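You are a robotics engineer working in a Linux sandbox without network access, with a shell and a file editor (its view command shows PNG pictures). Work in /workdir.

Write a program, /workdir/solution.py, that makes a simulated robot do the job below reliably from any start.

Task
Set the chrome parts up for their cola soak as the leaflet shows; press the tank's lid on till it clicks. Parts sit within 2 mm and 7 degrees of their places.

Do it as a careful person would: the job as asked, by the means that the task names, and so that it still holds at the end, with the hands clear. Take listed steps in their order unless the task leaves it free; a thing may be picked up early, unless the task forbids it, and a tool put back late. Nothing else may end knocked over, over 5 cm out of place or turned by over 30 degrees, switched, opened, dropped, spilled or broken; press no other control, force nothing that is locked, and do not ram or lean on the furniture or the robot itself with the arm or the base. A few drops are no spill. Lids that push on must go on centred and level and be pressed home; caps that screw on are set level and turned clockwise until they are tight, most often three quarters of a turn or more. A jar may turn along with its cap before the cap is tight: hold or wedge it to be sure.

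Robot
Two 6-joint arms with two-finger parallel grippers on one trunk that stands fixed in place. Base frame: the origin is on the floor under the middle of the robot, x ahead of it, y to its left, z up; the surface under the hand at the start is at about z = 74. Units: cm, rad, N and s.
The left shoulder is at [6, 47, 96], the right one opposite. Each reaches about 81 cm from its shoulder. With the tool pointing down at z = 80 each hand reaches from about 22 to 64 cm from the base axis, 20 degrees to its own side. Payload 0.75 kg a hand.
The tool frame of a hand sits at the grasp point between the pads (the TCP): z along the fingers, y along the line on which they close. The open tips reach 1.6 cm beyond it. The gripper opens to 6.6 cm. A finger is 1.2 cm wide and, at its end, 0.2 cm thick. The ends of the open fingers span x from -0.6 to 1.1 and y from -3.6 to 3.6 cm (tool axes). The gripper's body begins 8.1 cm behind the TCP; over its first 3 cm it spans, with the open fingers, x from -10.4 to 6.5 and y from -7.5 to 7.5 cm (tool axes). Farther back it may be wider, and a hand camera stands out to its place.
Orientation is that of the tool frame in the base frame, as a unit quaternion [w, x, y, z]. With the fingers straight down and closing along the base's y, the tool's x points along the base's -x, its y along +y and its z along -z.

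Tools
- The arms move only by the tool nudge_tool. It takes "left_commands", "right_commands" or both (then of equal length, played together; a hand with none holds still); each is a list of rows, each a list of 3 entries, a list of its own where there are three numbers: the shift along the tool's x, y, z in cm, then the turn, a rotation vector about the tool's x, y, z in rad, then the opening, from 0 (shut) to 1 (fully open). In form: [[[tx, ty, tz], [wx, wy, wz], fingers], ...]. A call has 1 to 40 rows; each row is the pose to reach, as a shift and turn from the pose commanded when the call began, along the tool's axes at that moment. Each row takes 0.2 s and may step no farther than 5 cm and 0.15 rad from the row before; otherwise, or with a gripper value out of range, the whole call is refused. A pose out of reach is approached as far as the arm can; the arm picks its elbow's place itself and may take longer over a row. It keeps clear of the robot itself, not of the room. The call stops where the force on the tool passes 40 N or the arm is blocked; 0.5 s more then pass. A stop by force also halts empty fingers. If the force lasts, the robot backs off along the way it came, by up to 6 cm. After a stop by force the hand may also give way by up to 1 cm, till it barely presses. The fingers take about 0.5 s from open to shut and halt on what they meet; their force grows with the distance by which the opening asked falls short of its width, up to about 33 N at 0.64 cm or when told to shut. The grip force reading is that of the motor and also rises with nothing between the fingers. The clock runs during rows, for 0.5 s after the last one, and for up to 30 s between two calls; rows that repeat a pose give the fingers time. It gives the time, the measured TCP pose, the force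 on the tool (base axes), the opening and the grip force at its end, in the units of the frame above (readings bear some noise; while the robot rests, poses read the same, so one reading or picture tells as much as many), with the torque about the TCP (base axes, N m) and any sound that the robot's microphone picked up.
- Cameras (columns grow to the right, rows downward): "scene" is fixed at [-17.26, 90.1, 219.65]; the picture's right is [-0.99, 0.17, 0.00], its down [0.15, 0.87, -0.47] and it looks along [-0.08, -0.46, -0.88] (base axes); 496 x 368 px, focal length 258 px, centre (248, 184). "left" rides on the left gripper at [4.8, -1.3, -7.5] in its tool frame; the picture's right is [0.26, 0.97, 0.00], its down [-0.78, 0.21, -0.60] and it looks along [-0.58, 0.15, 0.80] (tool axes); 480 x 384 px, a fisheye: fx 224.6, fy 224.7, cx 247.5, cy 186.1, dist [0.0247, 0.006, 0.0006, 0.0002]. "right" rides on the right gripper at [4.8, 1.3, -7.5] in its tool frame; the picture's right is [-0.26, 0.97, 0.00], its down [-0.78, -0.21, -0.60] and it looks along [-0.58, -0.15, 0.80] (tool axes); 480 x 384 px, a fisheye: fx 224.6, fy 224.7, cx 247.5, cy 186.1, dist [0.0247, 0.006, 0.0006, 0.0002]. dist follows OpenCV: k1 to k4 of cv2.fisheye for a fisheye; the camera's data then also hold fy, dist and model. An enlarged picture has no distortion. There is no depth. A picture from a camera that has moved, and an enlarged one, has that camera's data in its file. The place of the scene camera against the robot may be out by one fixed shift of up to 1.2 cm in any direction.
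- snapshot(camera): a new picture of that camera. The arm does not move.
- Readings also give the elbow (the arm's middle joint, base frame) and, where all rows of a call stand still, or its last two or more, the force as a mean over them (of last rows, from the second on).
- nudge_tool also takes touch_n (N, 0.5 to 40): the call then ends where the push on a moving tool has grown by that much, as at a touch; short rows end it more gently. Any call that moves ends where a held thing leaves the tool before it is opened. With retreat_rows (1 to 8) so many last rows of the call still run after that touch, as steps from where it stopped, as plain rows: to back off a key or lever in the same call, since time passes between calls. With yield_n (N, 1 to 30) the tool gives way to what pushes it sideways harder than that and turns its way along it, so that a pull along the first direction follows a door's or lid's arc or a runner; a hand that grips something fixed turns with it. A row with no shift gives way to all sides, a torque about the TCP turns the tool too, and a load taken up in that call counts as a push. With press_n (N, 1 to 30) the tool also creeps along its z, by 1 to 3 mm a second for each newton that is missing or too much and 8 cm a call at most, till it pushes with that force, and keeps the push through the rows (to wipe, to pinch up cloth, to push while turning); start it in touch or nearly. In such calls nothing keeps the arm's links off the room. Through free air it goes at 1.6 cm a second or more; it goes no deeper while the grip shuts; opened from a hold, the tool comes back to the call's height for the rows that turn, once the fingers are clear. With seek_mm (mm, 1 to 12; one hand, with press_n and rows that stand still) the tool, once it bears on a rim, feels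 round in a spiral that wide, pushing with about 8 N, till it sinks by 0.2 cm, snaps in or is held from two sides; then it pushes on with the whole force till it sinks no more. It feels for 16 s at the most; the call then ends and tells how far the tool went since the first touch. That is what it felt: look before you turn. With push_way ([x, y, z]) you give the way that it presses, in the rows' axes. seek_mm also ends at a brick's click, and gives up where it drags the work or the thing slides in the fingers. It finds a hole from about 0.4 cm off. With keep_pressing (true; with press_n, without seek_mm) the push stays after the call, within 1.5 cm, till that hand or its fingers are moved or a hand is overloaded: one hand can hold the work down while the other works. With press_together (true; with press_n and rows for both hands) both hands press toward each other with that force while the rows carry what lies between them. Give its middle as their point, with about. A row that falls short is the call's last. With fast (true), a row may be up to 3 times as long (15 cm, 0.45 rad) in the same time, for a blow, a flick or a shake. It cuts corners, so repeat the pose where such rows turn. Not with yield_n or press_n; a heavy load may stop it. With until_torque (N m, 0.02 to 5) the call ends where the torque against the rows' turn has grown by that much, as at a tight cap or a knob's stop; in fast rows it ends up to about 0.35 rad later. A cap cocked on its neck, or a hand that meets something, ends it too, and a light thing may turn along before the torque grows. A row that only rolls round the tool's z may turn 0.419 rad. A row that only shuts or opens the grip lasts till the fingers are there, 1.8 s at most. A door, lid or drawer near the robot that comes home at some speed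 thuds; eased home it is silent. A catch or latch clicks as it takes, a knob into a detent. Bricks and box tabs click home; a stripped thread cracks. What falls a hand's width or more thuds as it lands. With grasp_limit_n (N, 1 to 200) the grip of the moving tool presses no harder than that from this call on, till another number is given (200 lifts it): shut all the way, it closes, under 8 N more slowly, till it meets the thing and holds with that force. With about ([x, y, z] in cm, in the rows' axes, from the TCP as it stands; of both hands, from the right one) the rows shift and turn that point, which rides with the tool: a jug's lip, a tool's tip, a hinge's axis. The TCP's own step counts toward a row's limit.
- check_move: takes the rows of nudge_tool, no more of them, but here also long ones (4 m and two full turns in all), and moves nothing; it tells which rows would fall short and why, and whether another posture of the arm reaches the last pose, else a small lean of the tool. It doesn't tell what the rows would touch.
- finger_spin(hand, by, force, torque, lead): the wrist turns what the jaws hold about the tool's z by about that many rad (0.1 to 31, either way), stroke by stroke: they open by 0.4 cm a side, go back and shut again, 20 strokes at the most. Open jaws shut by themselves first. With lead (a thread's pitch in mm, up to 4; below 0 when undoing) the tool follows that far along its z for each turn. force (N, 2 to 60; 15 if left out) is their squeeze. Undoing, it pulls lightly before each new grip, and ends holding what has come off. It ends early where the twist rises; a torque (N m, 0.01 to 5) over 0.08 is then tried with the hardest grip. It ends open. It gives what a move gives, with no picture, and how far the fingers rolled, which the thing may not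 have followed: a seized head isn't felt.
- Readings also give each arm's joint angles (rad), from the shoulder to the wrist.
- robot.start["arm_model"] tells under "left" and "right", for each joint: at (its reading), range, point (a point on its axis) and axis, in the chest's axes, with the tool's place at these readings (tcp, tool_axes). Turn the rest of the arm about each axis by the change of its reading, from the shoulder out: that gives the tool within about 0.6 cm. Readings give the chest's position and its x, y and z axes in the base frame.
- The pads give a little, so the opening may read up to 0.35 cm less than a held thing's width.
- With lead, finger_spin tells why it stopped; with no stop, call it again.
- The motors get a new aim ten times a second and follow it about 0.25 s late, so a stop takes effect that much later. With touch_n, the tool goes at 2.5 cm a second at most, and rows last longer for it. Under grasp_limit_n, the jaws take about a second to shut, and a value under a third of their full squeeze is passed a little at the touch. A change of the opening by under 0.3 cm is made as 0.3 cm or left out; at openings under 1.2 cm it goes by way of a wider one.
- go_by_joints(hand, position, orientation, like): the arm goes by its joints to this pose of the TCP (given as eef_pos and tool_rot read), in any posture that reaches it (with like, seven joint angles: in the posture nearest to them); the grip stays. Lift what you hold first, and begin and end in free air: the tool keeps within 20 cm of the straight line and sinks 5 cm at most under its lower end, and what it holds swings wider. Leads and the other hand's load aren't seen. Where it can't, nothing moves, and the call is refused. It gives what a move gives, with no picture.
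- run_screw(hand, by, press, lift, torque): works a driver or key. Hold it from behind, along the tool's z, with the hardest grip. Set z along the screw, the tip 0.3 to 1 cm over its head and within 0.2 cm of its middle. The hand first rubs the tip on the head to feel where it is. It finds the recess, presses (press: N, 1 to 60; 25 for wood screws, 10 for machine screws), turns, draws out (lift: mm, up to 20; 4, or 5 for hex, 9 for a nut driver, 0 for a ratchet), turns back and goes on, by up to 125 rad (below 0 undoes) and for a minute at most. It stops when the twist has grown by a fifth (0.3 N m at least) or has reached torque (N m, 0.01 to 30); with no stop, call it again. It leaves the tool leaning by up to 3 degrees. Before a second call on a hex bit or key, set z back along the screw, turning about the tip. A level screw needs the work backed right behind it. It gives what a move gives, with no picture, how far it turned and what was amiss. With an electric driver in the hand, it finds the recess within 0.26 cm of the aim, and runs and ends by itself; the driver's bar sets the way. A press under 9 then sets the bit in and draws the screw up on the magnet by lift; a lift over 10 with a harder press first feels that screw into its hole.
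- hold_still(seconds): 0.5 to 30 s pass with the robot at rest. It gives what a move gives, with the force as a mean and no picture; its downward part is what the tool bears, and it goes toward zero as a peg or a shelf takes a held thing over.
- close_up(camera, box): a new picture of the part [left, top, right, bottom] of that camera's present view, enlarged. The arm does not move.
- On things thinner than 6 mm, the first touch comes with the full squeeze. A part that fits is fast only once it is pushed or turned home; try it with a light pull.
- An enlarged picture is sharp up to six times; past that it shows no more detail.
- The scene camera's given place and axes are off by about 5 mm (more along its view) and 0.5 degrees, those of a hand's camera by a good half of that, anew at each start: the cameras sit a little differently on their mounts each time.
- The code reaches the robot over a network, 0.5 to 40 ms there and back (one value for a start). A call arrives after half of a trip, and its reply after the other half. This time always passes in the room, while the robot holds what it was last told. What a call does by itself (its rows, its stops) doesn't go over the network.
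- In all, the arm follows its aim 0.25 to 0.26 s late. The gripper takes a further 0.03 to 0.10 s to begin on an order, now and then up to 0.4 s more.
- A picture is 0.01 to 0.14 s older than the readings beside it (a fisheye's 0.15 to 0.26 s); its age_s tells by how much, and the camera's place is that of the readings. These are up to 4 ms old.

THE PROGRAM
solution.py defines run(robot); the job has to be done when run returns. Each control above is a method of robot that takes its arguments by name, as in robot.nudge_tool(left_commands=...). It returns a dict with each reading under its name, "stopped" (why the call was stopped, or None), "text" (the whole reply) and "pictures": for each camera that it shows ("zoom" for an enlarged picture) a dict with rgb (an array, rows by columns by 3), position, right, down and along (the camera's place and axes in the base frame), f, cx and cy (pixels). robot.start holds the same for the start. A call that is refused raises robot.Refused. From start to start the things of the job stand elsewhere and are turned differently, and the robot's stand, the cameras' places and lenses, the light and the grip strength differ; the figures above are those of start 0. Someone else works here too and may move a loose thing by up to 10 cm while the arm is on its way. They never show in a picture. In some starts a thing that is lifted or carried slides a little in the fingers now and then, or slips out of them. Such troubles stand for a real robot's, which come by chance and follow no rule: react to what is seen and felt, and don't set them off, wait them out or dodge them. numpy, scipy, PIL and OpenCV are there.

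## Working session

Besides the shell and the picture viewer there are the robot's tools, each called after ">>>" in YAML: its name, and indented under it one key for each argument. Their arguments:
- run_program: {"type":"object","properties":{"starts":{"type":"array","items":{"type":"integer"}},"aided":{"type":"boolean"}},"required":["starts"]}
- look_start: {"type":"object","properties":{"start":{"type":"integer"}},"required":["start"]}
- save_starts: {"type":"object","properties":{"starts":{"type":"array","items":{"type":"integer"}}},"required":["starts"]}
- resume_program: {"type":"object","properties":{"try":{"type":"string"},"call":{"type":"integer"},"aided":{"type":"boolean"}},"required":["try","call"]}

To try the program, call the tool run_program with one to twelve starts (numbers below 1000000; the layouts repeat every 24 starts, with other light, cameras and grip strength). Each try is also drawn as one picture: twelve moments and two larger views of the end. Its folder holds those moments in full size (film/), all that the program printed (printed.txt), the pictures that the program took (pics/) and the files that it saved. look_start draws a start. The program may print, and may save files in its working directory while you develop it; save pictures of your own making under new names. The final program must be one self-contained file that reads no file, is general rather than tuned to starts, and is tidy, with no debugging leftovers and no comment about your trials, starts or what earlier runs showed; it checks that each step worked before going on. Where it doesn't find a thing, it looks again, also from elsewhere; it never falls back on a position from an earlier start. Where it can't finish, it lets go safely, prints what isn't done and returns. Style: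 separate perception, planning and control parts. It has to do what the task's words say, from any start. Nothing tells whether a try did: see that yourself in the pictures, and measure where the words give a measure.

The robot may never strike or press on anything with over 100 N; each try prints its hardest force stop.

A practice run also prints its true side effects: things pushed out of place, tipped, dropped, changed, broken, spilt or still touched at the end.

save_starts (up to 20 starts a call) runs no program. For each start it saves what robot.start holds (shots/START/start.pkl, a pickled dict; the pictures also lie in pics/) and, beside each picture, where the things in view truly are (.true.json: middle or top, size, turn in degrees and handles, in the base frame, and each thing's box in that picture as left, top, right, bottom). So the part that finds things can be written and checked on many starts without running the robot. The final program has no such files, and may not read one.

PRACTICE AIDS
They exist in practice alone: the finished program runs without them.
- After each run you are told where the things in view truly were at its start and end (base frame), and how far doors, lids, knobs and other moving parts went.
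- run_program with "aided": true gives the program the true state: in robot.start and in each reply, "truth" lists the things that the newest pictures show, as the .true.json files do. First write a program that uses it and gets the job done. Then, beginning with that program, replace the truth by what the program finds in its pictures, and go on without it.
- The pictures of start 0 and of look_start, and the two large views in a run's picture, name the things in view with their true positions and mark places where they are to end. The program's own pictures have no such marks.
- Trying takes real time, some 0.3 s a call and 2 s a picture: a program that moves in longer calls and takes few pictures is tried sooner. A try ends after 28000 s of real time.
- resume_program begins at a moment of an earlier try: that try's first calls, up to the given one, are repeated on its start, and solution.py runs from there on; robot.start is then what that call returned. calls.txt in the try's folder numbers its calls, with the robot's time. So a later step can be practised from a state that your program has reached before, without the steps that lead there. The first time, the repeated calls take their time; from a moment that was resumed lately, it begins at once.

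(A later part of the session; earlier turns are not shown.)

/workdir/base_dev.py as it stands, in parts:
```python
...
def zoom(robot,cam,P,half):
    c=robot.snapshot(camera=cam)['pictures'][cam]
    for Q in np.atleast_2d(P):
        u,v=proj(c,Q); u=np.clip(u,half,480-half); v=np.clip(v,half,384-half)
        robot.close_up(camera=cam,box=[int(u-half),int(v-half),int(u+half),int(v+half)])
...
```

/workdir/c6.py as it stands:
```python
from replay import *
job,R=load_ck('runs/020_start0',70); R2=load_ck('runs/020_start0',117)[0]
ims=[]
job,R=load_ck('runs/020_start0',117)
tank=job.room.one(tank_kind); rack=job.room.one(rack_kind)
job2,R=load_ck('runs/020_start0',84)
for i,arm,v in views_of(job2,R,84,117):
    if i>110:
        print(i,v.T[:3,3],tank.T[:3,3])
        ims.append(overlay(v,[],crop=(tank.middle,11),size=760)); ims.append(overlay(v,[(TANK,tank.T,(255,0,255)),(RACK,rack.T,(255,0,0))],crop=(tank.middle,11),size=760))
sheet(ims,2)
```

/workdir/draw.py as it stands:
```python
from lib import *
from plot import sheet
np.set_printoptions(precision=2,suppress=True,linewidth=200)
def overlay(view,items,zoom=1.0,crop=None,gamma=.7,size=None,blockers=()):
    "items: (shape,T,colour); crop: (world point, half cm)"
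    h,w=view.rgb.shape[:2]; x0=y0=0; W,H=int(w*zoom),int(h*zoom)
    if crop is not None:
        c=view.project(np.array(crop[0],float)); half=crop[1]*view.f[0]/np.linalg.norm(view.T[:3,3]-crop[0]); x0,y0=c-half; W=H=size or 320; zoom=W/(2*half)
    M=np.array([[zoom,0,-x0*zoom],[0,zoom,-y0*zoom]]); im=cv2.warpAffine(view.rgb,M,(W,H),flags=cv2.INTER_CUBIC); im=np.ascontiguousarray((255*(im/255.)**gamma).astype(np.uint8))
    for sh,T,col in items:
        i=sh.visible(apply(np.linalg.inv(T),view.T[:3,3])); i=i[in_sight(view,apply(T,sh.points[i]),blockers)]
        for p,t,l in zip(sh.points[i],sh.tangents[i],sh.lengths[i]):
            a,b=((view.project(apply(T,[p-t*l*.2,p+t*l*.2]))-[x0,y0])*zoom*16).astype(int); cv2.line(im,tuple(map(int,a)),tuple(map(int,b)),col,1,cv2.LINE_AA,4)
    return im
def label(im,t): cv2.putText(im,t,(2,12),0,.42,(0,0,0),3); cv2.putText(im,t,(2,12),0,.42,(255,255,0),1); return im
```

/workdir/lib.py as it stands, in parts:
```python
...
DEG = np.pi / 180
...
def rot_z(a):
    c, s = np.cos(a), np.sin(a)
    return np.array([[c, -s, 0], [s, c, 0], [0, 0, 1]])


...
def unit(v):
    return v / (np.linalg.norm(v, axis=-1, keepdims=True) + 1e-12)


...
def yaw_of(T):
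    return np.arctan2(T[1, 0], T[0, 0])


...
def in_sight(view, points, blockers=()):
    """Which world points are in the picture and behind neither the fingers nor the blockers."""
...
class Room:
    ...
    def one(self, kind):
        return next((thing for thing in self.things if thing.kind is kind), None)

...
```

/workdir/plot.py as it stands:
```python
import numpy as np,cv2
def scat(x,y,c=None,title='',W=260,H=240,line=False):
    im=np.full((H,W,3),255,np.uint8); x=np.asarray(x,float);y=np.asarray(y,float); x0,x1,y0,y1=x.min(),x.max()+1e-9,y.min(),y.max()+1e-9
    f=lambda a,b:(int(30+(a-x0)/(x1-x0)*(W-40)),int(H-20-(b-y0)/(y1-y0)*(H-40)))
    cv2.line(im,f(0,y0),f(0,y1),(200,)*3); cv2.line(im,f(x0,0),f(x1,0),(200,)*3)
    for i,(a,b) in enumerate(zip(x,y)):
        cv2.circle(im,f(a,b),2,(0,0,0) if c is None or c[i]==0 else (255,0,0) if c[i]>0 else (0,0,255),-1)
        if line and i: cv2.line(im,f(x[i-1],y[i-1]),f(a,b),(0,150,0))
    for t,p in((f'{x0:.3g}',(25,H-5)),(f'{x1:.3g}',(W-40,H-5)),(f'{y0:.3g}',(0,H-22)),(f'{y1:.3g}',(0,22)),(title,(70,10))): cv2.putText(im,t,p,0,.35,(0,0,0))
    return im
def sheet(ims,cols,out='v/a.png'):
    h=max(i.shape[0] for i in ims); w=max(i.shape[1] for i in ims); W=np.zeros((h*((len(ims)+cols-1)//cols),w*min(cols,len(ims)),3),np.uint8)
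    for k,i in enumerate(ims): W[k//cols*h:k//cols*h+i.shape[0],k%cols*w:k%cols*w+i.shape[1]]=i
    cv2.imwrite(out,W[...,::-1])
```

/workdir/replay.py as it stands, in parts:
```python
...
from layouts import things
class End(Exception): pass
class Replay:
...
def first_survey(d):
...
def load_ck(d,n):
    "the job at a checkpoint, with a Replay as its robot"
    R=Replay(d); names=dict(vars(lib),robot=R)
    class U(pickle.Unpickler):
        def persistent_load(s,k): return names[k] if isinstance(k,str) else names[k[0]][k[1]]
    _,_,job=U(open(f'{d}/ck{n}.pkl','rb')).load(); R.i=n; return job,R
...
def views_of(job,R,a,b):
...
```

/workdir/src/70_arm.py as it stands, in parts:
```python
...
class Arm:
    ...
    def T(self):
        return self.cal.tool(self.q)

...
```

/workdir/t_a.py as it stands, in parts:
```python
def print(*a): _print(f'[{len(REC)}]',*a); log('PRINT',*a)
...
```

View /workdir/v/a.png

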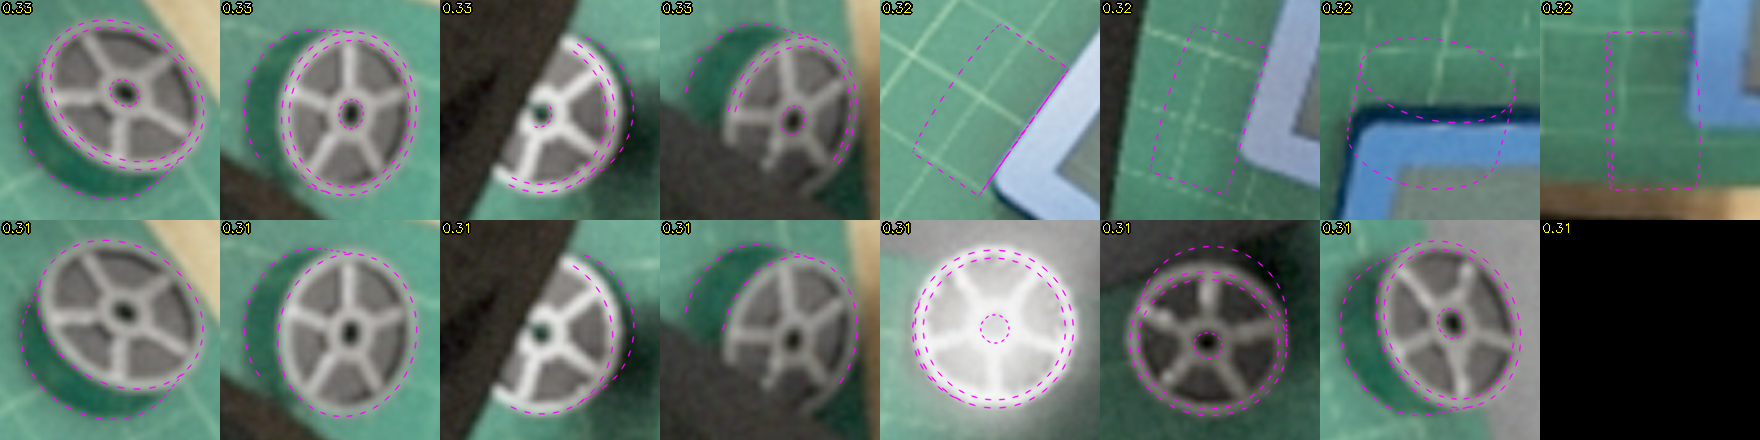

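```bash
cd /workdir && sed -i 's/^class End(Exception): pass/class End(Exception): pass\nArm.heard=""/' replay.py && python3 c6.py
```

```text
116 [43.97 11.8  94.68] [44.53  8.36 74.53]
```

View /workdir/v/a.png

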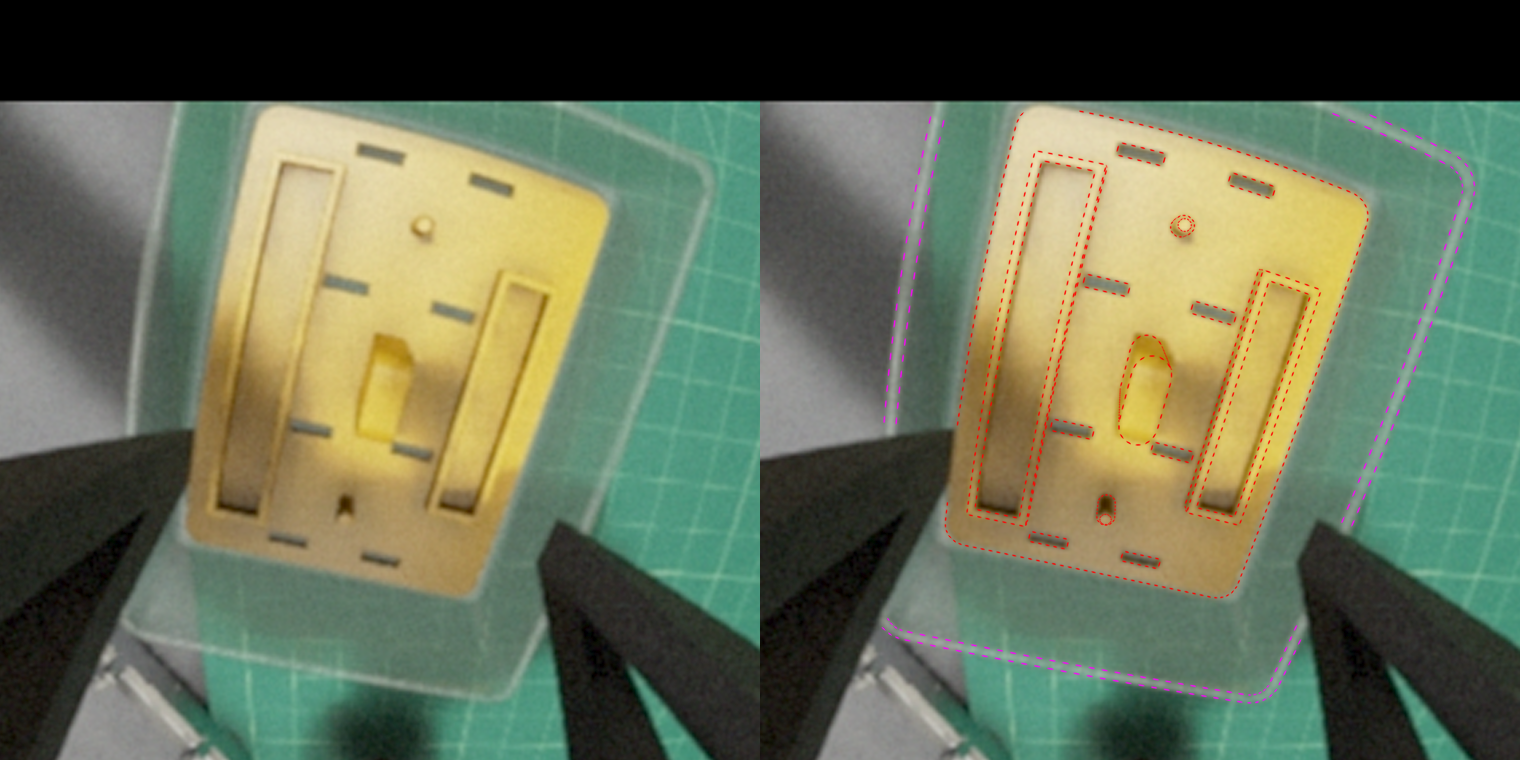

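```bash
cd /workdir && ls v | head -40; for r in 002 003 004 005; do echo $r; ls runs/${r}_start0/pics | grep -c png; ls runs/${r}_start0/pics | grep zoom | grep png | head -30 | tr '\n' ' '; done
```

```text
a.jpg
a.png
b.png
bumper.png
funnel.png
grille.png
lid.png
rack.png
rim.png
tank.png
002
8
001_zoom.png 002_zoom.png 003_zoom.png 004_zoom.png 003
9
004_zoom.png 005_zoom.png 006_zoom.png 007_zoom.png 004
22
004_zoom.png 005_zoom.png 006_zoom.png 007_zoom.png 008_zoom.png 009_zoom.png 014_zoom.png 018_zoom.png 019_zoom.png 020_zoom.png 026_zoom.png 027_zoom.png 028_zoom.png 032_zoom.png 005
10
006_zoom.png 010_zoom.png 014_zoom.png 
```

```bash
cd /workdir && cat > c7.py <<'E'
from replay import *
ims=[]
for d in ('runs/020_start0','runs/015_start5','runs/015_start9','runs/014_start7'):
    try: arms,B,views,tr,off=first_survey(d)
    except Exception as e: print(d,e); continue
    g=[t for t in tr if t['name'].endswith('grille')][0]; c=np.array(g['centre'])+np.r_[off,0]; n=rot_z(np.radians(g['yaw']))@Y
    side=lambda v:unit(v.T[:3,3]-c)@n
    V=sorted([v for v in views if in_sight(v,c[None]+[[0,0,0],[2,2,0],[-2,-2,0]]).all() and np.linalg.norm(v.T[:3,3]-c)<38],key=side)
    for v in V[:2]+V[-2:]: ims.append(label(overlay(v,[],crop=(c,5),size=300),'%.2f'%side(v)))
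sheet(ims,4)
E
python3 c7.py
```

```text
runs/015_start5 [Errno 2] No such file or directory: 'runs/015_start5/rec.pkl'
runs/015_start9 [Errno 2] No such file or directory: 'runs/015_start9/rec.pkl'
runs/014_start7 [Errno 2] No such file or directory: 'runs/014_start7/rec.pkl'
```

```bash
cd /workdir && python3 - <<'E'
import cv2,glob,numpy as np
from plot import sheet
F=sorted(glob.glob('runs/004_start0/pics/*zoom.png'))
ims=[cv2.resize(cv2.imread(f)[...,::-1],(400,320),interpolation=cv2.INTER_AREA) for f in F]
a=cv2.imread('v/a.png')[...,::-1]
ims+=[a[:,k*300:(k+1)*300] for k in (0,3)]
sheet(ims,4,'v/b.png')
E
```

```text
(no output)
```

View /workdir/v/b.png

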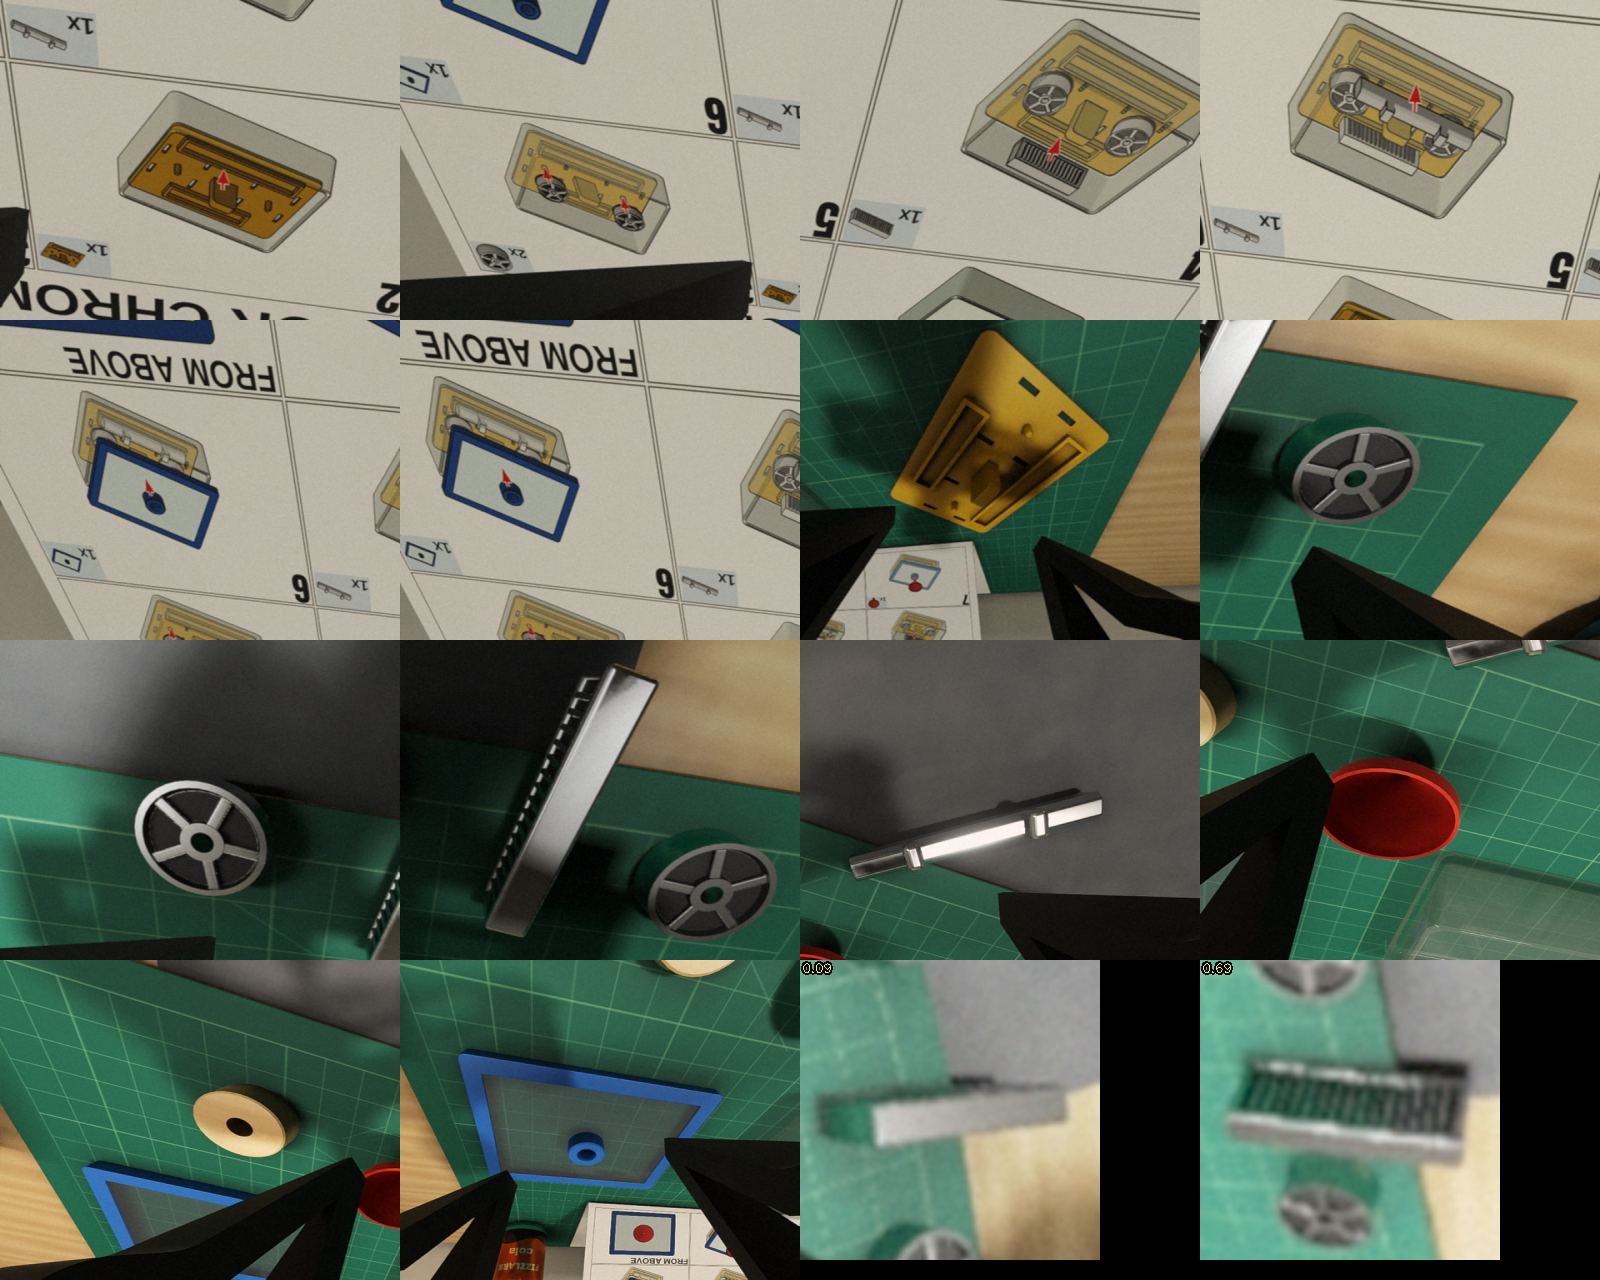

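```bash
cd /workdir && cat > c7.py <<'E'
from replay import *
ims=[]
job,R=load_ck('runs/020_start0',411); g=job.room.one(grille_kind); print(g.T[:3,3],yaw_of(g.T)/DEG); c=g.middle; n=rot_z(np.radians(-78))@Y
L=[]
for i,arm,v in views_of(job,R,411,480):
    s=unit(v.T[:3,3]-c)@n; print(i,v.T[:3,3],s,in_sight(v,c[None]))
    if in_sight(v,c[None])[0]: L.append((s,i,v))
L.sort(key=lambda x:x[0])
for s,i,v in L[:3]+L[-3:]: ims.append(label(overlay(v,[],crop=(c,5.5),size=400),'%d %.2f'%(i,s)))
sheet(ims,3)
E
python3 c7.py
```

```text
[47.66  4.87 75.5 ] -78.12429672447315
415 [28.89  0.06 88.87] -0.851350991195122 [ True]
427 [38.53 11.68 92.57] -0.38937146030760195 [ True]
436 [38.45 11.91 86.91] -0.49429242727450723 [False]
453 [38.51 11.84 85.71] -0.5195308028046549 [False]
461 [38.37 11.67 92.48] -0.39722057704621544 [ True]
469 [ 59.62 -23.87  90.66] 0.16820870194091905 [False]
480 [44.43  3.17 94.78] -0.1932910942460198 [ True]
```

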